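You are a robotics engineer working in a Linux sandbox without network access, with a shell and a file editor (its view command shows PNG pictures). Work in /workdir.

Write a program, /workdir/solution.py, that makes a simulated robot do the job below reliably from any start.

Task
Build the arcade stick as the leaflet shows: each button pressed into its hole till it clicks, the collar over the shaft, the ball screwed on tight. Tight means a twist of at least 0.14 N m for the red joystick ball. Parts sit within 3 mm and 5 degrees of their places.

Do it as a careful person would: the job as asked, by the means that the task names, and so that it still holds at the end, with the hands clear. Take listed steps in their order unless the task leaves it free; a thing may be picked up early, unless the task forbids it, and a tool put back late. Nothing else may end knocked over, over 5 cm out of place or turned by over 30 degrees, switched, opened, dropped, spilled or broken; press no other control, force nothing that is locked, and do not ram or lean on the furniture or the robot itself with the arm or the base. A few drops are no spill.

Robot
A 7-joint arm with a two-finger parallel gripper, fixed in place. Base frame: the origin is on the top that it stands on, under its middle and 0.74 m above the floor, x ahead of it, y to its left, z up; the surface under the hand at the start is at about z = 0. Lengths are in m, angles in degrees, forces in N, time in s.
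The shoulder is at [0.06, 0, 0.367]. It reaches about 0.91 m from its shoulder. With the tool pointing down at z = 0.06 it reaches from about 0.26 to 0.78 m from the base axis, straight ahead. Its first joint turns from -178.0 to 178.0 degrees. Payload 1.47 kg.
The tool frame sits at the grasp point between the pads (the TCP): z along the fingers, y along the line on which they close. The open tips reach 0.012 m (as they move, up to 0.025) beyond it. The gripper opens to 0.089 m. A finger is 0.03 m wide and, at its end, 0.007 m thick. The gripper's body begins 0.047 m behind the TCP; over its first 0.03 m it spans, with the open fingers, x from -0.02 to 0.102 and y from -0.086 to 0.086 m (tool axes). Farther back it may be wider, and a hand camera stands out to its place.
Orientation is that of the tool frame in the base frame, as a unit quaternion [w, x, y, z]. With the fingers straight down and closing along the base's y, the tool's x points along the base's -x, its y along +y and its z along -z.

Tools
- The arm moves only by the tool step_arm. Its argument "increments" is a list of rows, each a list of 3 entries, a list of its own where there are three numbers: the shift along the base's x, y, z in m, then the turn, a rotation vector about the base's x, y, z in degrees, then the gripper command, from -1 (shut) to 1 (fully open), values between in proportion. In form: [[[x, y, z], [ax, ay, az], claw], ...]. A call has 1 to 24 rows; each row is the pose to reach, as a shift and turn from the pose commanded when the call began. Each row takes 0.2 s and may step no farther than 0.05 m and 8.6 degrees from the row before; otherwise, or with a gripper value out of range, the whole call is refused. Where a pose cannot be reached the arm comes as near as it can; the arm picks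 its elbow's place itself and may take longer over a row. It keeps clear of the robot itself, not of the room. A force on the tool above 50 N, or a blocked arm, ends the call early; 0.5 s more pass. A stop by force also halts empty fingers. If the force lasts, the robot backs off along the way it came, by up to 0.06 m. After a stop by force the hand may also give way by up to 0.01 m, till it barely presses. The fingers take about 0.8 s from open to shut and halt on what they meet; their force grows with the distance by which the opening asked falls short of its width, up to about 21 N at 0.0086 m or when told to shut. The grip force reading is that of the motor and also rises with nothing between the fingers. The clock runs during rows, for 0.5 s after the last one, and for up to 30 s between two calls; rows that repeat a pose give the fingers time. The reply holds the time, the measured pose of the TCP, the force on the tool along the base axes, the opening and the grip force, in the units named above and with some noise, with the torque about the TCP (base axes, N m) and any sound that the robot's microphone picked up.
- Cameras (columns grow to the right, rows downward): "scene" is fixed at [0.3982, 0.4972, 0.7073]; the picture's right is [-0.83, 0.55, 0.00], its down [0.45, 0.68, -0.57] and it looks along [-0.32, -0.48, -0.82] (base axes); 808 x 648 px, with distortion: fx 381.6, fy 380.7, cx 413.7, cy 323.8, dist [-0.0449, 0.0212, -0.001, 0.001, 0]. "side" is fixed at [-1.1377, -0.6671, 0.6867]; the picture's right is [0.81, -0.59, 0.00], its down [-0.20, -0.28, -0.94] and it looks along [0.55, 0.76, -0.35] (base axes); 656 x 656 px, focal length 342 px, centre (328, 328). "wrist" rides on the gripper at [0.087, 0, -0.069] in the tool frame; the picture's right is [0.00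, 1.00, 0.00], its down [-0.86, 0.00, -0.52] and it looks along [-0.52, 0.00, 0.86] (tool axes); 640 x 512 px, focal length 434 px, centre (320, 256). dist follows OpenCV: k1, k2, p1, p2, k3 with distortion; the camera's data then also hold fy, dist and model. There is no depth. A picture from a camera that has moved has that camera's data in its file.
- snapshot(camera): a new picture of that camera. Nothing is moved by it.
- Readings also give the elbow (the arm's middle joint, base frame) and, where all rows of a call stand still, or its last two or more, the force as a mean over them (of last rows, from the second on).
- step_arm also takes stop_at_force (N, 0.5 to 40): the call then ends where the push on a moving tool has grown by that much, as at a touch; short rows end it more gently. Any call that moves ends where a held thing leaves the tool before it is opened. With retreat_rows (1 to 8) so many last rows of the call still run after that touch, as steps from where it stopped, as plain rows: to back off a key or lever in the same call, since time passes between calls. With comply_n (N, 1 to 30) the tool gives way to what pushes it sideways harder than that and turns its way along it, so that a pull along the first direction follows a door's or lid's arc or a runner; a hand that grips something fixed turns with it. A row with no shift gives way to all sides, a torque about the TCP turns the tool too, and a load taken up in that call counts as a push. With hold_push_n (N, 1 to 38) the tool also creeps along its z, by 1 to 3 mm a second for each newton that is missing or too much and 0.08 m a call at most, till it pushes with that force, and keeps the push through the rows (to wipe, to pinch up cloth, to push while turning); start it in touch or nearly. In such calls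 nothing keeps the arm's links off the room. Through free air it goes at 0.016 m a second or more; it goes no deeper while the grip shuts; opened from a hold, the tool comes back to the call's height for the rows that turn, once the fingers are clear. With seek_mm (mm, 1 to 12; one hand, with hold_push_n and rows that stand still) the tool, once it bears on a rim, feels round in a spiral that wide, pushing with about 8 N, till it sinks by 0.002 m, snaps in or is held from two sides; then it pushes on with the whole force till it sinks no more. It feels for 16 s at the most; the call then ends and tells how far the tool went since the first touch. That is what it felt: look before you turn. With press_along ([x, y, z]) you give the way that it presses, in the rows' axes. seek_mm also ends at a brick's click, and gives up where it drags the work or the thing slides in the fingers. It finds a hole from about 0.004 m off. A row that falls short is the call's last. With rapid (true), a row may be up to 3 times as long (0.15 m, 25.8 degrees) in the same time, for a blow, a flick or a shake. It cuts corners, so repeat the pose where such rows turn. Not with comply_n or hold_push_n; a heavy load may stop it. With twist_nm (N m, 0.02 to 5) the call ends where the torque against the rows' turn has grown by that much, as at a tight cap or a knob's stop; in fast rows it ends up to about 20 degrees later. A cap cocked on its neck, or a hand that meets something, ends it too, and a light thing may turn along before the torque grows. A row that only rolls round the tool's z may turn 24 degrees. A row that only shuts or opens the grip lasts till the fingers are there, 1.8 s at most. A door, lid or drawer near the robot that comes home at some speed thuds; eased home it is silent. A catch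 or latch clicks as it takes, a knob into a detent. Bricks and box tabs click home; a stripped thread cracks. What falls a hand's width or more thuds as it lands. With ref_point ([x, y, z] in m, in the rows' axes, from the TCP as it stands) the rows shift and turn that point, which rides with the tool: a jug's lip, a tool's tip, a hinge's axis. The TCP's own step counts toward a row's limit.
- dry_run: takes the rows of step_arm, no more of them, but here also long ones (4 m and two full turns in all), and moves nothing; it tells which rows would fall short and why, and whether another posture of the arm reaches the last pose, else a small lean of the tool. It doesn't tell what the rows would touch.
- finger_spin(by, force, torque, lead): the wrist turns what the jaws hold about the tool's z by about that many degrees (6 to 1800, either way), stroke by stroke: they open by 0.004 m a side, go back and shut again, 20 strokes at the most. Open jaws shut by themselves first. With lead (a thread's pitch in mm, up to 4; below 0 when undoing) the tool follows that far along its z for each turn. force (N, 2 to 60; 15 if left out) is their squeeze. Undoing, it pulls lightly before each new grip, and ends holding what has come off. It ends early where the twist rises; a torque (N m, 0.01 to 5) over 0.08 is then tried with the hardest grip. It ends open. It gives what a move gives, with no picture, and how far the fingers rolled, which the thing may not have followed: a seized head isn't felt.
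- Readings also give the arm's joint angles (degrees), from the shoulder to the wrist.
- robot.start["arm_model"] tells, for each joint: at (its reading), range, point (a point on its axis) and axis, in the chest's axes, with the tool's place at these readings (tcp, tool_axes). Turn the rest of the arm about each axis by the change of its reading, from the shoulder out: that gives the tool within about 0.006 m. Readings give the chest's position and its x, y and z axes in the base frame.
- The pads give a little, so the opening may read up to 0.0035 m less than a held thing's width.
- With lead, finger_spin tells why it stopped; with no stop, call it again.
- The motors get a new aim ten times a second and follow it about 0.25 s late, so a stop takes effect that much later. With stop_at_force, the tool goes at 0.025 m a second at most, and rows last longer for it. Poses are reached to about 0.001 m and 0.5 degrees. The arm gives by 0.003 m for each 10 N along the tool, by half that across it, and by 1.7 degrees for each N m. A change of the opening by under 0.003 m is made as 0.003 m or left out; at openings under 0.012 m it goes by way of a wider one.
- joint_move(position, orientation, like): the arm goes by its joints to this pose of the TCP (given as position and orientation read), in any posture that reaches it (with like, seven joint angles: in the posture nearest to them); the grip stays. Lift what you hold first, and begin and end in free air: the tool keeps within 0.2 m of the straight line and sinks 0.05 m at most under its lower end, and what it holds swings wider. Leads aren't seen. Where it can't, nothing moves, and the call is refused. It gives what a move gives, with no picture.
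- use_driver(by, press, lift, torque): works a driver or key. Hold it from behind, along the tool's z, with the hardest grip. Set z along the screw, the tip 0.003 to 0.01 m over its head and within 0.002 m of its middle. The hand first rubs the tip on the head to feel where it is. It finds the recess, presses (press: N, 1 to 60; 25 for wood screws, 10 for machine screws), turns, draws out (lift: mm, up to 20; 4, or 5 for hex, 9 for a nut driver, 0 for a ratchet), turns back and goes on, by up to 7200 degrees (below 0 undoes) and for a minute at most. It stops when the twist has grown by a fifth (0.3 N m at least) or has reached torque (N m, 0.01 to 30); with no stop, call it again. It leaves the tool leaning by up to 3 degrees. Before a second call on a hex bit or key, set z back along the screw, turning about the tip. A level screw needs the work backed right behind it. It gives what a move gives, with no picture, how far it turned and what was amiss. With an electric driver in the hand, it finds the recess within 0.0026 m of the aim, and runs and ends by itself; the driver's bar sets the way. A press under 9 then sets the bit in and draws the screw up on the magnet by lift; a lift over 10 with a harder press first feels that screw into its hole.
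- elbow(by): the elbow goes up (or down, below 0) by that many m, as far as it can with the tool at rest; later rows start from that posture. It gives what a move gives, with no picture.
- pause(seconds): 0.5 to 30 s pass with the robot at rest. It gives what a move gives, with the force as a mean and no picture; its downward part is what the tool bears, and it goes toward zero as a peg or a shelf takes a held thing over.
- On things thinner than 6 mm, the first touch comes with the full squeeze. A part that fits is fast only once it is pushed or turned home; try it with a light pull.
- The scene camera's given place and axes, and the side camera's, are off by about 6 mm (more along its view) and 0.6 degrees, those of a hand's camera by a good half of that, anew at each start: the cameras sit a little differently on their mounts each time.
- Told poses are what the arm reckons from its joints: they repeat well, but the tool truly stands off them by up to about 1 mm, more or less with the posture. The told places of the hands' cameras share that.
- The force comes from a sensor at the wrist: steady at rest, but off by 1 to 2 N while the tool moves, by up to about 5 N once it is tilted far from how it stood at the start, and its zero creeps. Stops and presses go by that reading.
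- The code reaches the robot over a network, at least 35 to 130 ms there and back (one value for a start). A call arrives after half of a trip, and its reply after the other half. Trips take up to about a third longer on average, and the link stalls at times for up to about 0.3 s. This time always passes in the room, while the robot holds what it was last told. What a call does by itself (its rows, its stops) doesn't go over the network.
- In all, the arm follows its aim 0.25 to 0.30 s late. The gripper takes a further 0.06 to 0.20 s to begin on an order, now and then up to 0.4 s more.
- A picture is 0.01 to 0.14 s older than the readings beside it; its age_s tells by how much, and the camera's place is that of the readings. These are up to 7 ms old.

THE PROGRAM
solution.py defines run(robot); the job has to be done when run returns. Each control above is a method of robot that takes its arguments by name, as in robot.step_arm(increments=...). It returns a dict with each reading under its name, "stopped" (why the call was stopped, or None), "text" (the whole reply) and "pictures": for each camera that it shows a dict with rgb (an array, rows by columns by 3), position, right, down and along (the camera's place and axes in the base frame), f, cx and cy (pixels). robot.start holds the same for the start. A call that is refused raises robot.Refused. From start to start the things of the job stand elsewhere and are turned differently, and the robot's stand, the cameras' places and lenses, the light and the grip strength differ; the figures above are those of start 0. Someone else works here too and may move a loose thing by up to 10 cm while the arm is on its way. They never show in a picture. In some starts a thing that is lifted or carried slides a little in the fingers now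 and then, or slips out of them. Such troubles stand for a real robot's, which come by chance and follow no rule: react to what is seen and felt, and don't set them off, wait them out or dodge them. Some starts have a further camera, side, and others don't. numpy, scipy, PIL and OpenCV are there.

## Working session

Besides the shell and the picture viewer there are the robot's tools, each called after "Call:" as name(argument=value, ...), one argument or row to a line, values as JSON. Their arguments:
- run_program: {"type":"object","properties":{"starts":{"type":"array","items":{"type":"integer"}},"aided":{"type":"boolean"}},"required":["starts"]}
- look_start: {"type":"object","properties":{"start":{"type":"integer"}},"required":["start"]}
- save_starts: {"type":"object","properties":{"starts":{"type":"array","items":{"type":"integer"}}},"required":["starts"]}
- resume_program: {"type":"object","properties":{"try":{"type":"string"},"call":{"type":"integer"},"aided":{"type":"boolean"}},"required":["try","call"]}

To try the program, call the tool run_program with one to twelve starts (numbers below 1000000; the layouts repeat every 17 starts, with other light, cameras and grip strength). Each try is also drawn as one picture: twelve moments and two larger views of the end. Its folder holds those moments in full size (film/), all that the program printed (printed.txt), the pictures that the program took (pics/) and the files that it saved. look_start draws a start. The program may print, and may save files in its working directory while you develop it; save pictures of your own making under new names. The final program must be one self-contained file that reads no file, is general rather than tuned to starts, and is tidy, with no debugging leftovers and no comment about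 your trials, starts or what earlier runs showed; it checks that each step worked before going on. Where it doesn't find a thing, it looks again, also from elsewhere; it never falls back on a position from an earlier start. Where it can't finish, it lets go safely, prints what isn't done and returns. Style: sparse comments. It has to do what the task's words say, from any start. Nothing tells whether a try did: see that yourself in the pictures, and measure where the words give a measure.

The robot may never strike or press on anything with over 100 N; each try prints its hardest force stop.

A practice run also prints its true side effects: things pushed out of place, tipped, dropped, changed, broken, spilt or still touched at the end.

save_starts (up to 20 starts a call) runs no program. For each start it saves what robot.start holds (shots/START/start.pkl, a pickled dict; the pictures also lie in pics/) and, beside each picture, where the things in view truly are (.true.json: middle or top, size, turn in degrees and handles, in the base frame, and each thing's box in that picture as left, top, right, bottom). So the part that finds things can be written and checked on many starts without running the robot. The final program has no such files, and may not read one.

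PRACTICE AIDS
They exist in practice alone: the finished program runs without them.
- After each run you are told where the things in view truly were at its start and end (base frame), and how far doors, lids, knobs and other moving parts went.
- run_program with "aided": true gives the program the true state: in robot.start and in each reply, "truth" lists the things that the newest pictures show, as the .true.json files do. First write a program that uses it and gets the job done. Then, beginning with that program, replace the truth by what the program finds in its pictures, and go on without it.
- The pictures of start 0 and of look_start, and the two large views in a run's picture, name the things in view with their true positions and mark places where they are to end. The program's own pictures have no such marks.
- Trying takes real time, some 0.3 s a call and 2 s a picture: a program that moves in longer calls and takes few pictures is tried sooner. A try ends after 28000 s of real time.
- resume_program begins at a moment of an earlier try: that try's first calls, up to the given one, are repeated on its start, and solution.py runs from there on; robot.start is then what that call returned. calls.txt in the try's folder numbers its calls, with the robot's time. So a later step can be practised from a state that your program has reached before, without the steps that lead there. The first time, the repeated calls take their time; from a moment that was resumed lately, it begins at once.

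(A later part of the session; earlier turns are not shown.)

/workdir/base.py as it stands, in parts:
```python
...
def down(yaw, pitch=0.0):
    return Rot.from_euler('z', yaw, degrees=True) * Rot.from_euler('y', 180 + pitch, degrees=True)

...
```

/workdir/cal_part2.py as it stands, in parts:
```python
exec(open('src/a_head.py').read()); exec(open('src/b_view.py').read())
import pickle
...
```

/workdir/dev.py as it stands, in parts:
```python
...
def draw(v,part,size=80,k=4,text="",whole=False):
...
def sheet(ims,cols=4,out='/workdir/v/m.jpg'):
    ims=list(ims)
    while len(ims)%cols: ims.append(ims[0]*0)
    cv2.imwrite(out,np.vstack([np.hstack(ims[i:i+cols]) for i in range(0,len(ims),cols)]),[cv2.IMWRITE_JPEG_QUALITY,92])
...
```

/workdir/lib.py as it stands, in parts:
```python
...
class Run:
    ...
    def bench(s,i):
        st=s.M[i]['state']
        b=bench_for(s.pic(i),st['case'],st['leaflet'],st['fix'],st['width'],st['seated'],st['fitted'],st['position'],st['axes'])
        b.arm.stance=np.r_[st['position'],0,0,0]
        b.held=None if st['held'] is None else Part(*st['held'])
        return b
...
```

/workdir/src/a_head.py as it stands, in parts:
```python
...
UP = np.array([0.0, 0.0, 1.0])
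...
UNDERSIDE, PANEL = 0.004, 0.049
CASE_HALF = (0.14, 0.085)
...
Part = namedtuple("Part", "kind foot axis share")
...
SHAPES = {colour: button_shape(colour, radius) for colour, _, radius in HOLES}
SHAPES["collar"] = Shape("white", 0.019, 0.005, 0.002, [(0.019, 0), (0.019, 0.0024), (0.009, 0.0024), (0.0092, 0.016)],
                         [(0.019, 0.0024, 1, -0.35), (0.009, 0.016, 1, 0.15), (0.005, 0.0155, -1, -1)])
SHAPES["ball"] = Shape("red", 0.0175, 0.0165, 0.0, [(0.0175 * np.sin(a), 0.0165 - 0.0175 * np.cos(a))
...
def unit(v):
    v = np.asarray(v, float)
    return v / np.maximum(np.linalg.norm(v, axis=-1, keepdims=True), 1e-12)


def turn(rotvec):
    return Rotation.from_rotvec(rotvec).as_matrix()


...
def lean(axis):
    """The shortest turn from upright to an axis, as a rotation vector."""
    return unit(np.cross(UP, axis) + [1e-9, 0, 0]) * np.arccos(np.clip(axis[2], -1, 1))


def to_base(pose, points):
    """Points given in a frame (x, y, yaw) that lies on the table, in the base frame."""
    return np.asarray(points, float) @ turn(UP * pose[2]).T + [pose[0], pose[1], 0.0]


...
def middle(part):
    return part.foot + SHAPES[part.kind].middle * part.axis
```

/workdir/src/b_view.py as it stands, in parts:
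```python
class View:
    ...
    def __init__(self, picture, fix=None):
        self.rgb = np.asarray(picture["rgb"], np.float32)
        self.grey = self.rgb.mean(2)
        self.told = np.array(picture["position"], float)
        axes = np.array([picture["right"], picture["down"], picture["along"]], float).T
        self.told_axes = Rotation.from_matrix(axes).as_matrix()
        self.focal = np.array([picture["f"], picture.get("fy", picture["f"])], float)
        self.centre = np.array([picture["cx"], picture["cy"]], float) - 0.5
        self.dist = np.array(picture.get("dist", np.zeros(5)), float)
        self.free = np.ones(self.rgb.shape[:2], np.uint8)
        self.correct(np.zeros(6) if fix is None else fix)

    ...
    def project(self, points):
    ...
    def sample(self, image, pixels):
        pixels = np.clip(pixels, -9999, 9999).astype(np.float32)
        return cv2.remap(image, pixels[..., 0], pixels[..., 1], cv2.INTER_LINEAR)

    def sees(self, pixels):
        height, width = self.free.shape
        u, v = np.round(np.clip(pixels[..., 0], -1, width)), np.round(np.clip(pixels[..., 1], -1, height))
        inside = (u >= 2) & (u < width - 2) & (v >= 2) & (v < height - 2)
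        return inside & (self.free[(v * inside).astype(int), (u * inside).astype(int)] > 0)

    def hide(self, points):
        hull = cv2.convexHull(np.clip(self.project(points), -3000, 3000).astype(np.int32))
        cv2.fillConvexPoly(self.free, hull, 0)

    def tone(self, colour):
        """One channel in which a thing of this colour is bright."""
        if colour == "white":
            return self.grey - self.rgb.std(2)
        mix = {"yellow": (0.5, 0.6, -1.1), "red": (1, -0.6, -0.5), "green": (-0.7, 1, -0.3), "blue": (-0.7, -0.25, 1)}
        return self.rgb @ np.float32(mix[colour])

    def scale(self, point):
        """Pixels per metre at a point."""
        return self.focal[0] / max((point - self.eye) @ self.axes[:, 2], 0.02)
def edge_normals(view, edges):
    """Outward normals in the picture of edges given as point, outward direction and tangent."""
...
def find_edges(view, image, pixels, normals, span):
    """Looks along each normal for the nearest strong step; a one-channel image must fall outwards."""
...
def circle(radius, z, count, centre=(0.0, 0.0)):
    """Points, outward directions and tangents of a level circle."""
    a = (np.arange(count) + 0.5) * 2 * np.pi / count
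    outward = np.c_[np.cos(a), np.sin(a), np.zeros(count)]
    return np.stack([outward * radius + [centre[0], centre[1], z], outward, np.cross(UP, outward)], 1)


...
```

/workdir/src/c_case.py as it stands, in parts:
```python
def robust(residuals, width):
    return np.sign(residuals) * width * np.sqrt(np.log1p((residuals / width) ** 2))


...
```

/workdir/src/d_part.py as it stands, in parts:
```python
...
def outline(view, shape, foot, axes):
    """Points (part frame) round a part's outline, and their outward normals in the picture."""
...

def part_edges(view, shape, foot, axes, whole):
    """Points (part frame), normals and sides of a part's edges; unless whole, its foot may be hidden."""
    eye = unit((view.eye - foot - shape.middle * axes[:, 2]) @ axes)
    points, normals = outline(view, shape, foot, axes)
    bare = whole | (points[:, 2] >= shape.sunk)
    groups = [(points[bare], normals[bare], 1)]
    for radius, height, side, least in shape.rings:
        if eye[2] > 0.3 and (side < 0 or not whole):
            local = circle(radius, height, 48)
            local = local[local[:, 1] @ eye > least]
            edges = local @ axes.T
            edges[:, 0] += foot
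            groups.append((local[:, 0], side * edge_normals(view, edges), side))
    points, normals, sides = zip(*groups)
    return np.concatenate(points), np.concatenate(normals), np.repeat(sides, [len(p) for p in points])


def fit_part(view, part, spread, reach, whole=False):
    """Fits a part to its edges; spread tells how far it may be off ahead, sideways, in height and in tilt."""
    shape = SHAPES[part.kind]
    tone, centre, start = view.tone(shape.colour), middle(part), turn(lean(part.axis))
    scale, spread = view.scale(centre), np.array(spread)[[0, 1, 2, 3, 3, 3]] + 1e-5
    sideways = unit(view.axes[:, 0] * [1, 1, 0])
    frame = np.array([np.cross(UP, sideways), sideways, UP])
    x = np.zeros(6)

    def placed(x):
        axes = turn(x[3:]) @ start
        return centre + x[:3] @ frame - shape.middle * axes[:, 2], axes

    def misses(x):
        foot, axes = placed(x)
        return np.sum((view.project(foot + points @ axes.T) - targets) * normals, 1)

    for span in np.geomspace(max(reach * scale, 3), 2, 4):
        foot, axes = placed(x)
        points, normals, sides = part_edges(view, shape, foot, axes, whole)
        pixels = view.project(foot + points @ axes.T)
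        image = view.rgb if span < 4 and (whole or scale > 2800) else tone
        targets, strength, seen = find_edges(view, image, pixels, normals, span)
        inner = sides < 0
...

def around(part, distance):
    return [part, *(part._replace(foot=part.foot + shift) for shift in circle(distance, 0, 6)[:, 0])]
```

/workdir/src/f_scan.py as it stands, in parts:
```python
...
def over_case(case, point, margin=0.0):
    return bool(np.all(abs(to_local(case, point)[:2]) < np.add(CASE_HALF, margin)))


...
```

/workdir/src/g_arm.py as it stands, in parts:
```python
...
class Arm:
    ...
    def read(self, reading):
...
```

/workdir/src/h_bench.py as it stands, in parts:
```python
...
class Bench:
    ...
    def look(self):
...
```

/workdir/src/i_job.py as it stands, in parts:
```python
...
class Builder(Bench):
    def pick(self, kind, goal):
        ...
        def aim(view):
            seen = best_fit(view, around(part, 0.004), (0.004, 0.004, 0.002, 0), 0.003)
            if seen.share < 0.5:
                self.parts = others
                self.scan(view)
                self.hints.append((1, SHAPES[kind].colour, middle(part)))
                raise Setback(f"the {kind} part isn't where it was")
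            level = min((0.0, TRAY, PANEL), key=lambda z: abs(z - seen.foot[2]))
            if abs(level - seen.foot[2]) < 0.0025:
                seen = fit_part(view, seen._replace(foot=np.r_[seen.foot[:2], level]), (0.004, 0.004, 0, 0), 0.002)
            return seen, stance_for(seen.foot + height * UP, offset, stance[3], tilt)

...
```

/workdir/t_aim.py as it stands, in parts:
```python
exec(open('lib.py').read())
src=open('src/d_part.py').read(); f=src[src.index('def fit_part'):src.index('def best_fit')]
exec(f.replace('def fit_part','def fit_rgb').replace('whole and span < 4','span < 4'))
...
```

```bash
cd /workdir && python3 - <<'E'
def sub(p,a,b,n=1):
    s=open(p).read(); assert s.count(a)>=1,(p,a); open(p,'w').write(s.replace(a,b) if n==0 else s.replace(a,b,n))
p='src/d_part.py'
s=open(p).read()
a=s.index('def part_edges'); b=s.index('def around')
s=s[:a]+'''def part_edges(view, shape, foot, axes, whole):
    """Points (part frame), normals and sides of a part's edges; unless whole, its foot may be hidden."""
    eye = unit((view.eye - foot - shape.middle * axes[:, 2]) @ axes)
    points, normals = outline(view, shape, foot, axes)
    bare = whole | (points[:, 2] >= shape.sunk)
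    groups = [(points[bare], normals[bare], 1)]
    for radius, height, side, least in shape.rings:
        if eye[2] * (1 if height else -1) > 0.3 and (side < 0 or not whole):
            local = circle(radius, height, 48)
            local = local[local[:, 1] @ eye > least]
            edges = local @ axes.T
            edges[:, 0] += foot
            groups.append((local[:, 0], side * edge_normals(view, edges), side))
    points, normals, sides = zip(*groups)
    return np.concatenate(points), np.concatenate(normals), np.repeat(sides, [len(p) for p in points])


def match_part(view, shape, foot, axes, whole, span):
    """A part's edge points, their normals, the steps found near them, their strength, and which are seen and inner."""
    points, normals, sides = part_edges(view, shape, foot, axes, whole)
    pixels, inner = view.project(foot + points @ axes.T), sides < 0
    image = view.rgb if span < 4 and (whole or view.scale(foot) > 2800) else view.tone(shape.colour)
    targets, strength, seen = find_edges(view, image, pixels, normals, span)
    if inner.any():
        targets[inner], strength[inner], _ = find_edges(view, view.grey, pixels[inner], normals[inner], max(span, 3))
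    return points, normals, targets, strength, seen, inner


def fit_part(views, part, spread, reach, whole=False):
    """Fits a part to its edges; spread tells how far it may be off ahead, sideways, in height and in tilt."""
    shape, centre, start = SHAPES[part.kind], middle(part), turn(lean(part.axis))
    scale, spread = views[0].scale(centre), np.array(spread)[[0, 1, 2, 3, 3, 3]] + 1e-5
    sideways = unit(views[0].axes[:, 0] * [1, 1, 0])
    frame = np.array([np.cross(UP, sideways), sideways, UP])
    x = np.zeros(6)

    def placed(x):
        axes = turn(x[3:]) @ start
        return centre + x[:3] @ frame - shape.middle * axes[:, 2], axes

    def misses(x):
        foot, axes = placed(x)
        return np.concatenate([np.sum((view.project(foot + points @ axes.T) - targets) * normals, 1)
                               for view, (points, normals, targets, *_) in zip(views, matches)])

    for span in np.geomspace(max(reach * scale, 3), 2, 4):
        matches = [match_part(view, shape, *placed(x), whole, span) for view in views]
        strength, seen, inner = (np.concatenate(column) for column in list(zip(*matches))[3:])
        good = seen & (strength > 5)
        if good.sum() < 12:
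            return part._replace(share=0.0)
        weight = good * np.sqrt(np.minimum(strength / np.median(strength[good]), 1)) * np.where(inner, 0.5, 1)
        x = least_squares(lambda x: np.r_[weight * robust(misses(x), span / 3), 0.7 * x / spread],
                          x, x_scale=spread, max_nfev=6).x
    met = good & (abs(misses(x)) < np.where(inner, max(0.0012 * scale, 1.2), 1.2))
    groups = [inner | ~inner] if whole else [inner, ~inner]
    share = min(met[group].sum() / max(seen[group].sum(), 0.6 * group.sum()) for group in groups if group.any())
    foot, axes = placed(x)
    return Part(part.kind, foot, axes[:, 2], float(share))


def best_fit(view, guesses, spread, reach, whole=False):
    """The best of the fits from several guesses, the likeliest of which comes first."""
    best = None
    for guess in guesses:
        part = fit_part([view], guess, spread, reach, whole)
        if best is None or part.share > best.share + 0.03:
            best = part
        if best.share > 0.88:
            break
    return best


'''+s[b:]
open(p,'w').write(s)
sub('src/f_scan.py','fit_part(view,','fit_part([view],')
sub('src/i_job.py','fit_part(view,','fit_part([view],')
sub('src/a_head.py','(0.005, 0.0155, -1, -1)])','(0.005, 0.0155, -1, -1),\n                          (0.005, 0.0, -1, -1)])')
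sub('src/b_view.py','''        if colour == "white":
            return self.grey - self.rgb.std(2)
        mix = {"yellow": (0.5, 0.6, -1.1), "red": (1, -0.6, -0.5), "green": (-0.7, 1, -0.3), "blue": (-0.7, -0.25, 1)}
        return self.rgb @ np.float32(mix[colour])
''','''        mix = {"yellow": (0.5, 0.6, -1.1), "red": (1, -0.6, -0.5), "green": (-0.7, 1, -0.3), "blue": (-0.7, -0.25, 1)}
        if colour not in self.tones:
            self.tones[colour] = self.rgb @ np.float32(mix[colour]) if colour in mix else self.grey - self.rgb.std(2)
        return self.tones[colour]
''')
sub('src/b_view.py','self.grey = self.rgb.mean(2)','self.grey, self.tones = self.rgb.mean(2), {}')
open('src/f_scan.py','a').write('''

def directions(count):
    """Unit vectors spread evenly over the sphere, from straight up to straight down."""
    z, a = np.linspace(1, -1, count), np.arange(count) * np.pi * (3 - np.sqrt(5))
    return np.c_[np.sqrt(1 - z * z) * np.cos(a), np.sqrt(1 - z * z) * np.sin(a), z]


def any_pose(views, kind, near):
    """The best fit to several views of a part that may lie any way up."""
    shape = SHAPES[kind]
    centres, contrast = near + np.mgrid[-12:13, -12:13, -2:3].reshape(3, -1).T * 0.0025, 0
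    for view in views:
        spokes = shape.radius * circle(1, 0, 16)[:, 0] @ view.axes.T
        inner, outer = (view.project(centres[:, None] + k * spokes) for k in (0.65, 1.35))
        drop = view.sample(view.tone(shape.colour), inner) - view.sample(view.tone(shape.colour), outer)
        contrast = contrast + (np.tanh(drop / 40) * view.sees(inner)).mean(1)
    centre, spread = centres[contrast.argmax()], (0.004, 0.004, 0.004, 0.4 * bool(shape.rings))
    fits = [fit_part(views, Part(kind, centre - shape.middle * axis, axis, 0.0), spread, 0.005, True)
            for axis in directions(30 if shape.rings else 1)]
    fits = sorted(fits, key=lambda part: -part.share)[:5]
    return max((fit_part(views, part, spread, 0.002, True) for part in fits), key=lambda part: part.share)
''')
E
cat > t_any.py <<'E'
exec(open('lib.py').read())
import re
NAME = {'white': 'white snap', 'red': 'red snap'}
ims=[]; rng=np.random.default_rng(0)
for name in sys.argv[2:]:
    R=Run(name)
    for l in open(R.dir+'/printed.txt'):
        m=re.match(r'(\w+) row \d+ tilt (\d+) pic (\d+) (\d+)',l)
        if not m: continue
        kind,tilt,i,j=m[1],int(m[2]),int(m[3]),int(m[4])
        T=[t for q in range(i,j) for t in R.M[q]['truth'] if NAME.get(kind,kind) in t['name'] and ('snap' in t['name'] or kind in('ball','collar'))]
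        st=R.M[i]['state']; t=min(T,key=lambda t:np.linalg.norm(np.array(t['centre'][:2])-st['position'][:2])+0.01*abs(t['tilt']-tilt)); c=np.array(t['centre'])
        views=[R.bench(q).look() for q in range(i,j)]; b=R.bench(i)
        on=over_case(b.case,c)
        if not on:
            for v in views: v.hide(to_base(b.case,[[x*CASE_HALF[0],y*CASE_HALF[1],PANEL] for x in(-1,1) for y in(-1,1)]))
        near=np.r_[c[:2]+rng.normal(0,0.006,2),0.064 if on else 0.018]
        t0=time.time(); p=any_pose(views,kind,near); dt=time.time()-t0
        got=np.degrees(np.arccos(p.axis[2]))
        print(name[4:],i,kind,len(views),'tilt',t['tilt'],'got %.0f share %.2f'%(got,p.share),'err',(middle(p)-c)*1000,'%.1fs'%dt,'BAD' if abs(got-t['tilt'])>8 else '')
        if abs(got-t['tilt'])>8 or p.share<0.75: ims+=[cv2.resize(draw(v,p,whole=True,text=f'{name[9:]} {i} {t["tilt"]} {got:.0f} {p.share:.2f}'),(300,300),interpolation=cv2.INTER_AREA) for v in (views*3)[:3]]
if ims: sheet(ims,6,sys.argv[1])
E
(python3 t_any.py v/m.jpg 014_start2 014_start4 014_start9 > /tmp/a.txt & python3 t_any.py v/n.jpg 014_start11 014_start15 014_start12 >/tmp/b.txt; wait); cat /tmp/a.txt /tmp/b.txt
```

```text
start2 55 white 3 tilt 0 got 0 share 0.96 err [ 1.03 -0.19  1.91] 5.2s 
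start2 62 yellow 3 tilt 83 got 83 share 0.81 err [0.77 2.52 0.17] 4.8s 
start2 69 red 3 tilt 0 got 0 share 0.91 err [0.48 0.06 2.41] 5.6s 
start2 76 blue 3 tilt 0 got 1 share 0.94 err [1.05 1.13 2.4 ] 6.0s 
start2 83 green 3 tilt 22 got 22 share 0.96 err [ 1.05 -0.57  1.6 ] 5.0s 
start2 90 collar 3 tilt 127 got 18 share 0.22 err [-22.63  44.53   7.32] 4.9s BAD
start4 55 white 3 tilt 0 got 0 share 0.95 err [0.03 0.92 3.51] 4.6s 
start4 62 yellow 3 tilt 83 got 83 share 0.93 err [0.84 2.2  1.16] 4.3s 
start4 69 red 3 tilt 0 got 1 share 0.94 err [-0.33  1.31  3.4 ] 5.8s 
start4 76 blue 3 tilt 83 got 83 share 0.87 err [-1.89  1.92  1.13] 5.0s 
start4 83 green 3 tilt 84 got 91 share 0.69 err [0.38 3.63 1.16] 5.1s 
start4 90 collar 3 tilt 8 got 8 share 0.98 err [-0.24  0.54 -1.49] 7.1s 
start9 55 white 3 tilt 83 got 81 share 0.68 err [-8.56 -0.62 -1.01] 5.5s 
start9 62 yellow 3 tilt 83 got 80 share 0.86 err [-1.82  0.07  0.55] 4.6s 
start9 69 red 3 tilt 180 got 178 share 0.89 err [-0.84 -0.99 -2.06] 6.3s 
start9 76 blue 3 tilt 150 got 152 share 0.78 err [-0.17 -1.56 -1.22] 7.0s 
start9 83 green 3 tilt 83 got 83 share 0.82 err [-1.77  0.31 -0.29] 5.8s 
start9 90 collar 3 tilt 17 got 18 share 0.95 err [-0.37 -0.31 -2.61] 5.7s 
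start11 55 white 3 tilt 180 got 177 share 0.77 err [-0.29 -0.66 -0.43] 4.7s 
start11 62 yellow 3 tilt 83 got 82 share 0.90 err [-1.8  -2.13  0.73] 5.0s 
start11 69 red 3 tilt 0 got 1 share 0.93 err [-0.74 -0.45  2.85] 6.1s 
start11 76 blue 3 tilt 0 got 1 share 0.92 err [-1.19 -0.2   2.83] 5.9s 
start11 83 green 3 tilt 180 got 179 share 0.92 err [-0.61 -0.3  -0.86] 5.6s 
start11 90 collar 3 tilt 15 got 15 share 0.93 err [ 0.17 -0.53 -2.35] 5.7s 
start15 55 white 3 tilt 180 got 179 share 0.83 err [-0.76 -0.59 -2.24] 5.5s 
start15 62 yellow 3 tilt 83 got 83 share 0.94 err [ 0.67  0.13 -0.1 ] 6.8s 
start15 69 red 3 tilt 83 got 83 share 0.91 err [-0.7   1.25 -0.01] 5.0s 
start15 76 blue 3 tilt 84 got 86 share 0.88 err [-1.76 -1.94 -0.55] 5.8s 
start15 83 green 3 tilt 83 got 96 share 0.69 err [-2.61 -3.33 -0.08] 5.7s BAD
start15 90 collar 3 tilt 0 got 40 share 0.72 err [5.08 1.6  0.37] 5.3s BAD
start12 55 white 3 tilt 83 got 83 share 0.90 err [-2.48 -2.24 -0.05] 5.8s 
start12 62 yellow 3 tilt 83 got 81 share 0.89 err [-0.85 -2.57 -0.01] 4.6s 
start12 69 red 3 tilt 127 got 127 share 0.83 err [-2.1  -1.33 -1.02] 6.6s 
start12 76 blue 3 tilt 0 got 1 share 0.89 err [-0.27 -0.86  2.03] 5.4s 
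start12 83 green 3 tilt 167 got 167 share 0.78 err [-0.89 -1.18 -2.8 ] 5.2s 
start12 90 collar 3 tilt 11 got 11 share 0.90 err [-1.1  -1.1  -2.33] 5.7s 
```

```bash
cd /workdir && ls && wc -l src/*.py && cat build.sh mk.sh && cat src/a_head.py src/b_view.py
```

```text
base.py
build.sh
cal.pkl
cal_ball.py
cal_case.py
cal_held.py
cal_held2.py
cal_part.py
cal_part2.py
cal_part3.py
dev.py
drop.pkl
dump_log.py
exp
geo.py
kin.py
lib.py
loose.pkl
loose_res.pkl
mk.sh
mk_drop.py
mk_loose.py
mont.py
pics
runs
shots
show.py
sol_012.py
solution.py
src
start0
t_a.py
t_aim.py
t_any.py
t_b.py
t_c.py
t_c3.py
t_c4.py
t_case.py
t_case2.py
t_case3.py
t_case4.py
t_held.py
t_held3.py
t_inner.py
t_jm.py
t_lay.py
t_leaf.py
t_leaf2.py
t_loose.py
t_mount.py
t_part.py
t_plan.py
t_plate.py
t_scan.py
t_scan2.py
t_seen.py
t_settle.py
t_surv.py
t_tr.py
tr.sh
v
   81 src/a_head.py
  105 src/b_view.py
  120 src/c_case.py
   97 src/d_part.py
   44 src/e_leaflet.py
   70 src/f_scan.py
  166 src/g_arm.py
  268 src/h_bench.py
  266 src/i_job.py
   65 src/z_trace.py
 1282 total
#!/bin/bash
cd /workdir
if [ "$1" = final ]; then cat src/[a-y]_*.py > solution.py; else cat src/[a-z]_*.py > solution.py; fi
python3 -c "import ast;ast.parse(open('solution.py').read())" && wc -l solution.py
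#!/bin/bash
cd /workdir; cat src/[a-y]_*.py exp/$1.py src/z_trace.py > solution.py; python3 -c "import ast;ast.parse(open('solution.py').read())"
"""Builds the arcade stick: eight snap-in buttons, the dust collar and the ball top."""
from collections import namedtuple
from contextlib import suppress
from functools import partial
from itertools import product

import cv2
import numpy as np
from scipy.optimize import least_squares
from scipy.spatial.transform import Rotation

UP = np.array([0.0, 0.0, 1.0])
TRAY = 0.005

# Case frame: x from the stick to the buttons, y towards COIN and START.
UNDERSIDE, PANEL = 0.004, 0.049
CASE_HALF = (0.14, 0.085)
YELLOW_END = -0.03
SHAFT = (-0.085, -0.012)
SHAFT_TOP = 0.082
HEXAGON = 0.0437

# The leaflet's button steps in order: colour, hole, hole radius.
HOLES = [
    ("white", (0.100, 0.056), 0.012), ("yellow", (0.056, 0.056), 0.012),
    ("red", (0.056, 0.004), 0.015), ("red", (0.012, -0.050), 0.015),
    ("blue", (0.012, -0.006), 0.015), ("blue", (0.100, -0.042), 0.015),
    ("green", (0.100, 0.002), 0.015), ("green", (0.056, -0.040), 0.015),
]

# profile: (radius, height) from the foot up. rings: sharp circles on the top as (radius, height, the side
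# to which they darken, the least cosine between their outward direction and the eye).
Shape = namedtuple("Shape", "colour radius middle sunk profile rings")
Part = namedtuple("Part", "kind foot axis share")
FLANGE, BUTTON = 0.022, 0.031


def button_shape(colour, hole):
    body, rim, cap = hole - 0.00025, hole + 0.002, hole - 0.0025
    profile = [(body - 0.0014, 0), (body, 0.0018), (body, FLANGE), (rim, FLANGE), (rim, 0.0249), (cap, 0.0264),
               (cap, 0.029), (0.8 * cap, 0.0297), (0.5 * cap, 0.0305), (0, BUTTON)]
    return Shape(colour, rim, 0.017, 0.024, profile, [(rim, 0.0249, 1, -0.3), (rim - 0.0037, 0.0262, -1, -0.05)])


SHAPES = {colour: button_shape(colour, radius) for colour, _, radius in HOLES}
SHAPES["collar"] = Shape("white", 0.019, 0.005, 0.002, [(0.019, 0), (0.019, 0.0024), (0.009, 0.0024), (0.0092, 0.016)],
                         [(0.019, 0.0024, 1, -0.35), (0.009, 0.016, 1, 0.15), (0.005, 0.0155, -1, -1),
                          (0.005, 0.0, -1, -1)])
SHAPES["ball"] = Shape("red", 0.0175, 0.0165, 0.0, [(0.0175 * np.sin(a), 0.0165 - 0.0175 * np.cos(a))
                                               for a in np.linspace(0.35, np.pi, 40)], [])


def unit(v):
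    v = np.asarray(v, float)
    return v / np.maximum(np.linalg.norm(v, axis=-1, keepdims=True), 1e-12)


def turn(rotvec):
    return Rotation.from_rotvec(rotvec).as_matrix()


def wrap(angle):
    return (angle + np.pi) % (2 * np.pi) - np.pi


def lean(axis):
    """The shortest turn from upright to an axis, as a rotation vector."""
    return unit(np.cross(UP, axis) + [1e-9, 0, 0]) * np.arccos(np.clip(axis[2], -1, 1))


def to_base(pose, points):
    """Points given in a frame (x, y, yaw) that lies on the table, in the base frame."""
    return np.asarray(points, float) @ turn(UP * pose[2]).T + [pose[0], pose[1], 0.0]


def to_local(pose, points):
    return (np.asarray(points, float) - [pose[0], pose[1], 0.0]) @ turn(UP * pose[2])


def middle(part):
    return part.foot + SHAPES[part.kind].middle * part.axis


class View:
    """A picture with its camera; fix holds the mount's error (shift, turn) in camera axes."""

    def __init__(self, picture, fix=None):
        self.rgb = np.asarray(picture["rgb"], np.float32)
        self.grey, self.tones = self.rgb.mean(2), {}
        self.told = np.array(picture["position"], float)
        axes = np.array([picture["right"], picture["down"], picture["along"]], float).T
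        self.told_axes = Rotation.from_matrix(axes).as_matrix()
        self.focal = np.array([picture["f"], picture.get("fy", picture["f"])], float)
        self.centre = np.array([picture["cx"], picture["cy"]], float) - 0.5
        self.dist = np.array(picture.get("dist", np.zeros(5)), float)
        self.free = np.ones(self.rgb.shape[:2], np.uint8)
        self.correct(np.zeros(6) if fix is None else fix)

    def correct(self, fix):
        self.eye = self.told + self.told_axes @ fix[:3]
        self.axes = self.told_axes @ turn(fix[3:])

    def project(self, points):
        local = (np.asarray(points, float) - self.eye) @ self.axes
        n = local[..., :2] / np.maximum(local[..., 2:], 1e-3)
        if self.dist.any():
            k1, k2, p1, p2, k3 = self.dist[:5]
            x, y = np.clip(n[..., 0], -3, 3), np.clip(n[..., 1], -3, 3)
            r2 = x * x + y * y
            gain = 1 + r2 * (k1 + r2 * (k2 + r2 * k3))
            n = np.stack([x * gain + 2 * p1 * x * y + p2 * (r2 + 2 * x * x),
                          y * gain + p1 * (r2 + 2 * y * y) + 2 * p2 * x * y], -1)
        return n * self.focal + self.centre

    def on_level(self, pixels, z):
        matrix = np.array([[self.focal[0], 0, self.centre[0]], [0, self.focal[1], self.centre[1]], [0, 0, 1]])
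        n = cv2.undistortPoints(np.asarray(pixels, float).reshape(-1, 1, 2), matrix, self.dist).reshape(-1, 2)
        rays = np.c_[n, np.ones(len(n))] @ self.axes.T
        return self.eye + rays * ((z - self.eye[2]) / np.minimum(rays[:, 2:], -1e-3))

    def sample(self, image, pixels):
        pixels = np.clip(pixels, -9999, 9999).astype(np.float32)
        return cv2.remap(image, pixels[..., 0], pixels[..., 1], cv2.INTER_LINEAR)

    def sees(self, pixels):
        height, width = self.free.shape
        u, v = np.round(np.clip(pixels[..., 0], -1, width)), np.round(np.clip(pixels[..., 1], -1, height))
        inside = (u >= 2) & (u < width - 2) & (v >= 2) & (v < height - 2)
        return inside & (self.free[(v * inside).astype(int), (u * inside).astype(int)] > 0)

    def hide(self, points):
        hull = cv2.convexHull(np.clip(self.project(points), -3000, 3000).astype(np.int32))
        cv2.fillConvexPoly(self.free, hull, 0)

    def tone(self, colour):
        """One channel in which a thing of this colour is bright."""
        mix = {"yellow": (0.5, 0.6, -1.1), "red": (1, -0.6, -0.5), "green": (-0.7, 1, -0.3), "blue": (-0.7, -0.25, 1)}
        if colour not in self.tones:
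            self.tones[colour] = self.rgb @ np.float32(mix[colour]) if colour in mix else self.grey - self.rgb.std(2)
        return self.tones[colour]

    def scale(self, point):
        """Pixels per metre at a point."""
        return self.focal[0] / max((point - self.eye) @ self.axes[:, 2], 0.02)


def edge_normals(view, edges):
    """Outward normals in the picture of edges given as point, outward direction and tangent."""
    pixels = view.project(edges[:, 0])
    along = unit(view.project(edges[:, 0] + 1e-4 * edges[:, 2]) - pixels)
    normals = np.c_[along[:, 1], -along[:, 0]]
    outward = view.project(edges[:, 0] + 1e-4 * edges[:, 1]) - pixels
    return normals * np.sign(np.sum(normals * outward, 1) + 1e-12)[:, None]


def find_edges(view, image, pixels, normals, span):
    """Looks along each normal for the nearest strong step; a one-channel image must fall outwards."""
    along = np.c_[-normals[:, 1], normals[:, 0]]
    steps = np.arange(-span - 1.5, span + 1.6, 0.5)
    line = pixels[:, None] + steps[:, None] * normals[:, None]
    profile = sum(view.sample(image, line + k * along[:, None]) for k in (-2, -1, 0, 1, 2)) / 5
    drop = profile[:, :-4] - profile[:, 4:]
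    drop = np.linalg.norm(drop, axis=2) / np.sqrt(3) if drop.ndim == 3 else np.maximum(drop, 0)
    steps = steps[2:-2]
    peak = (drop[:, 1:-1] >= drop[:, :-2]) & (drop[:, 1:-1] > drop[:, 2:])
    best = np.argmax(peak * drop[:, 1:-1] * np.exp(-0.5 * (steps[1:-1] / span) ** 2), 1) + 1
    rows = np.arange(len(pixels))
    a, b, c = drop[rows, best - 1], drop[rows, best], drop[rows, best + 1]
    offset = steps[best] + 0.25 * np.clip((c - a) / np.maximum(2 * b - a - c, 1e-6), -1, 1)
    seen = view.sees(pixels) & view.sees(line[:, 0]) & view.sees(line[:, -1])
    return pixels + offset[:, None] * normals, b * peak[rows, best - 1], seen


def circle(radius, z, count, centre=(0.0, 0.0)):
    """Points, outward directions and tangents of a level circle."""
    a = (np.arange(count) + 0.5) * 2 * np.pi / count
    outward = np.c_[np.cos(a), np.sin(a), np.zeros(count)]
    return np.stack([outward * radius + [centre[0], centre[1], z], outward, np.cross(UP, outward)], 1)


def segment(a, b, pitch=0.003):
    a, b = np.asarray(a, float), np.asarray(b, float)
    count = max(2, int(np.linalg.norm(b - a) / pitch))
    points = a + np.linspace(0.06, 0.94, count)[:, None] * (b - a)
    tangents = np.tile(unit(b - a), (count, 1))
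    return np.stack([points, np.cross(tangents, UP), tangents], 1)
```

```bash
cd /workdir && cat src/c_case.py src/d_part.py
```

```text
def robust(residuals, width):
    return np.sign(residuals) * width * np.sqrt(np.log1p((residuals / width) ** 2))


def likeness(rgb, colour):
    """From 0 to 1, how surely each pixel has this colour."""
    r, g, b = (rgb[..., i] + 8 for i in range(3))
    if colour == "yellow":
        ratio = np.minimum(np.minimum(r, g) / b / 1.3, 2.1 * np.minimum(g / r, r / g))
    elif colour == "red":
        ratio = r / np.maximum(g, b) / 1.45
    elif colour == "green":
        ratio = np.minimum(g / r / 1.1, 1.08 * g / b)
    else:
        ratio = np.minimum(b / r / 1.15, 1.06 * b / g)
    return np.clip((ratio - 1.05) / 0.25, 0, 1)


def level_map(view, z, centre, half, cell):
    """The picture laid flat on the level z: its colours, which cells are seen, and their places."""
    steps = np.arange(-half, half, cell)
    x, y = np.meshgrid(centre[0] + steps, centre[1] + steps)
    places = np.stack([x, y, np.full_like(x, z)], -1)
    pixels = view.project(places)
    return view.sample(cv2.GaussianBlur(view.rgb, (0, 0), 1.0), pixels), view.sees(pixels), places


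def case_kernels(yaw, cell):
    steps = np.arange(-0.2, 0.2001, cell)
    u, v = np.meshgrid(steps, steps)
    x, y = u * np.cos(yaw) + v * np.sin(yaw), v * np.cos(yaw) - u * np.sin(yaw)
    dx, dy = abs(x - SHAFT[0]), abs(y - SHAFT[1])
    hexagon = np.maximum(dx, 0.5 * dx + 0.866 * dy) < 0.866 * HEXAGON
    top = (abs(x) < CASE_HALF[0]) & (abs(y) < CASE_HALF[1])
    around = ~top & (abs(x) < CASE_HALF[0] + 0.03) & (abs(y) < CASE_HALF[1] + 0.03)
    yellow, black, hexagon, around = (np.float32(m / m.sum()) for m in (
        top & (x < YELLOW_END) & ~hexagon, top & (x > YELLOW_END), hexagon, around))
    return yellow - 0.5 * hexagon - 0.7 * black - 0.5 * around, 0.15 * (yellow + around - hexagon) - 0.15 * black


def search_case(view):
    """The best match for the yellow and black top: its pose and a score of up to about 1.3."""
    pose, half, yaws = np.array([0.3, 0.0, 0.0]), 0.85, np.radians(np.arange(0, 360, 6))
    for cell in (0.008, 0.002):
        rgb, seen, places = level_map(view, PANEL, pose, half, cell)
        if seen.sum() < 50:
            return pose, 0.0
        light = np.log(rgb[..., :2].mean(2) + 5)
        light = np.float32(np.clip(light - np.percentile(light[seen], 60), -1.5, 0.5) * seen)
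        yellow = np.float32(likeness(rgb, "yellow") * seen)
        score = -np.inf
        for yaw in yaws:
            first, second = case_kernels(yaw, cell)
            match = cv2.matchTemplate(yellow, first, cv2.TM_CCORR) + cv2.matchTemplate(light, second, cv2.TM_CCORR)
            i, j = np.unravel_index(match.argmax(), match.shape)
            if match[i, j] > score:
                score, best = match[i, j], np.r_[places[i + len(first) // 2, j + len(first) // 2, :2], yaw]
        pose, half, yaws = best, 0.225, best[2] + np.radians(np.arange(-6, 6.1, 1))
    return pose, float(score)


def case_edges(eye, filled):
    """The edges of the case's top that show clearly from the eye (case frame)."""
    edges = []
    for i, (colour, place, radius) in enumerate(HOLES):
        if i in filled:
            radius, height, _, least = SHAPES[colour].rings[0]
            ring = circle(radius, PANEL - FLANGE + height, 36, place)
            edges.append(ring[ring[:, 1] @ unit(eye - [*place, PANEL]) > least])
        else:
            edges.append(circle(radius, PANEL, 36, place))
    corners = circle(HEXAGON, PANEL, 6, SHAFT)[:, 0]
    edges += [segment(corners[i - 1], corners[i]) for i in range(6)]
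    a, b = CASE_HALF
    edges.append(segment((YELLOW_END, -b, PANEL), (YELLOW_END, b, PANEL), 0.004))
    for i, side in product((0, 1), (-1, 1)):
        z, pitch = (PANEL, 0.004) if side * eye[i] < CASE_HALF[i] else (UNDERSIDE, 0.01)
        ends = [(side * a, k * b, z) if i == 0 else (k * a, side * b, z) for k in (-1, 1)]
        edges.append(segment(*ends, pitch))
    return np.concatenate(edges)


def fit_case(views, pose, filled=(), fix=None):
    """Fits the case to its edges, and with a fix given the camera's mount too.

    Returns the pose, the fix and the share of edges met in the worst view (0 where they leave the pose loose)."""
    start = np.r_[pose, 0.0, [] if fix is None else fix]
    spread = np.r_[0.01, 0.01, 0.05, 0.0003, [] if fix is None else [0.004] * 3 + [0.007] * 3]
    models = [case_edges(to_local(pose, view.eye), filled) for view in views]
    x = start.copy()

    def misses(x):
        out = []
        for view, (points, targets, normals) in zip(views, found):
            if fix is not None:
                view.correct(x[4:])
            out.append(np.sum((view.project(to_base(x, points) + x[3] * UP) - targets) * normals, 1))
        return out

    for span in (16, 10, 6, 3, 2, 2):
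        found, counts = [], []
        for view, model in zip(views, models):
            edges = model @ turn(UP * x[2]).T
            edges[:, 0] += x[[0, 1, 3]]
            normals = edge_normals(view, edges)
            targets, strength, seen = find_edges(view, view.rgb, view.project(edges[:, 0]), normals, span)
            good = seen & (strength > 4)
            found.append((model[good, 0], targets[good], normals[good]))
            counts.append(seen.sum())
        if min(len(points) for points, _, _ in found) < 40:
            return np.array(pose), fix, 0.0
        result = least_squares(lambda x: np.r_[robust(np.concatenate(misses(x)), span / 4), (x - start) / spread],
                               x, x_scale=spread, max_nfev=8)
        x = result.x
    limits = [max(0.9, 0.00035 * view.focal[0] / (view.eye[2] - PANEL)) for view in views]
    share = min(np.sum(abs(miss) < limit) / count for miss, limit, count in zip(misses(x), limits, counts))
    loose = np.sqrt(np.diag(np.linalg.inv(result.jac.T @ result.jac))[:2].max()) > 0.001
    return x[:3], None if fix is None else x[4:], 0.0 if loose else float(share)


def surface(shape):
    profile = np.array(shape.profile)
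    between = [a + k * (b - a) for a, b in zip(profile, profile[1:]) if b[1] - a[1] > 0.004
               for k in np.linspace(0.1, 0.9, 9)]
    profile = np.array([*profile, *between])
    return (profile[:, None, :1] * circle(1.0, 0.0, 90)[:, 0] + profile[:, None, 1:] * UP).reshape(-1, 3)


def outline(view, shape, foot, axes):
    """Points (part frame) round a part's outline, and their outward normals in the picture."""
    skin = surface(shape)
    pixels = view.project(foot + skin @ axes.T)
    spokes = pixels - (pixels.min(0) + pixels.max(0)) / 2
    sector = np.floor(np.arctan2(spokes[:, 1], spokes[:, 0]) * 30 / np.pi)
    order = np.lexsort((np.linalg.norm(spokes, axis=1), sector))
    rim = order[np.r_[np.diff(sector[order]) > 0, True]]
    along = unit(np.roll(pixels[rim], -1, 0) - np.roll(pixels[rim], 1, 0))
    return skin[rim], np.c_[along[:, 1], -along[:, 0]]


def part_edges(view, shape, foot, axes, whole):
    """Points (part frame), normals and sides of a part's edges; unless whole, its foot may be hidden."""
    eye = unit((view.eye - foot - shape.middle * axes[:, 2]) @ axes)
    points, normals = outline(view, shape, foot, axes)
    bare = whole | (points[:, 2] >= shape.sunk)
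    groups = [(points[bare], normals[bare], 1)]
    for radius, height, side, least in shape.rings:
        if eye[2] * (1 if height else -1) > 0.3 and (side < 0 or not whole):
            local = circle(radius, height, 48)
            local = local[local[:, 1] @ eye > least]
            edges = local @ axes.T
            edges[:, 0] += foot
            groups.append((local[:, 0], side * edge_normals(view, edges), side))
    points, normals, sides = zip(*groups)
    return np.concatenate(points), np.concatenate(normals), np.repeat(sides, [len(p) for p in points])


def match_part(view, shape, foot, axes, whole, span):
    """A part's edge points, their normals, the steps found near them, their strength, and which are seen and inner."""
    points, normals, sides = part_edges(view, shape, foot, axes, whole)
    pixels, inner = view.project(foot + points @ axes.T), sides < 0
    image = view.rgb if span < 4 and (whole or view.scale(foot) > 2800) else view.tone(shape.colour)
    targets, strength, seen = find_edges(view, image, pixels, normals, span)
    if inner.any():
        targets[inner], strength[inner], _ = find_edges(view, view.grey, pixels[inner], normals[inner], max(span, 3))
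    return points, normals, targets, strength, seen, inner


def fit_part(views, part, spread, reach, whole=False):
    """Fits a part to its edges; spread tells how far it may be off ahead, sideways, in height and in tilt."""
    shape, centre, start = SHAPES[part.kind], middle(part), turn(lean(part.axis))
    scale, spread = views[0].scale(centre), np.array(spread)[[0, 1, 2, 3, 3, 3]] + 1e-5
    sideways = unit(views[0].axes[:, 0] * [1, 1, 0])
    frame = np.array([np.cross(UP, sideways), sideways, UP])
    x = np.zeros(6)

    def placed(x):
        axes = turn(x[3:]) @ start
        return centre + x[:3] @ frame - shape.middle * axes[:, 2], axes

    def misses(x):
        foot, axes = placed(x)
        return np.concatenate([np.sum((view.project(foot + points @ axes.T) - targets) * normals, 1)
                               for view, (points, normals, targets, *_) in zip(views, matches)])

    for span in np.geomspace(max(reach * scale, 3), 2, 4):
        matches = [match_part(view, shape, *placed(x), whole, span) for view in views]
        strength, seen, inner = (np.concatenate(column) for column in list(zip(*matches))[3:])
        good = seen & (strength > 5)
        if good.sum() < 12:
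            return part._replace(share=0.0)
        weight = good * np.sqrt(np.minimum(strength / np.median(strength[good]), 1)) * np.where(inner, 0.5, 1)
        x = least_squares(lambda x: np.r_[weight * robust(misses(x), span / 3), 0.7 * x / spread],
                          x, x_scale=spread, max_nfev=6).x
    met = good & (abs(misses(x)) < np.where(inner, max(0.0012 * scale, 1.2), 1.2))
    groups = [inner | ~inner] if whole else [inner, ~inner]
    share = min(met[group].sum() / max(seen[group].sum(), 0.6 * group.sum()) for group in groups if group.any())
    foot, axes = placed(x)
    return Part(part.kind, foot, axes[:, 2], float(share))


def best_fit(view, guesses, spread, reach, whole=False):
    """The best of the fits from several guesses, the likeliest of which comes first."""
    best = None
    for guess in guesses:
        part = fit_part([view], guess, spread, reach, whole)
        if best is None or part.share > best.share + 0.03:
            best = part
        if best.share > 0.88:
            break
    return best


def around(part, distance):
    return [part, *(part._replace(foot=part.foot + shift) for shift in circle(distance, 0, 6)[:, 0])]
```

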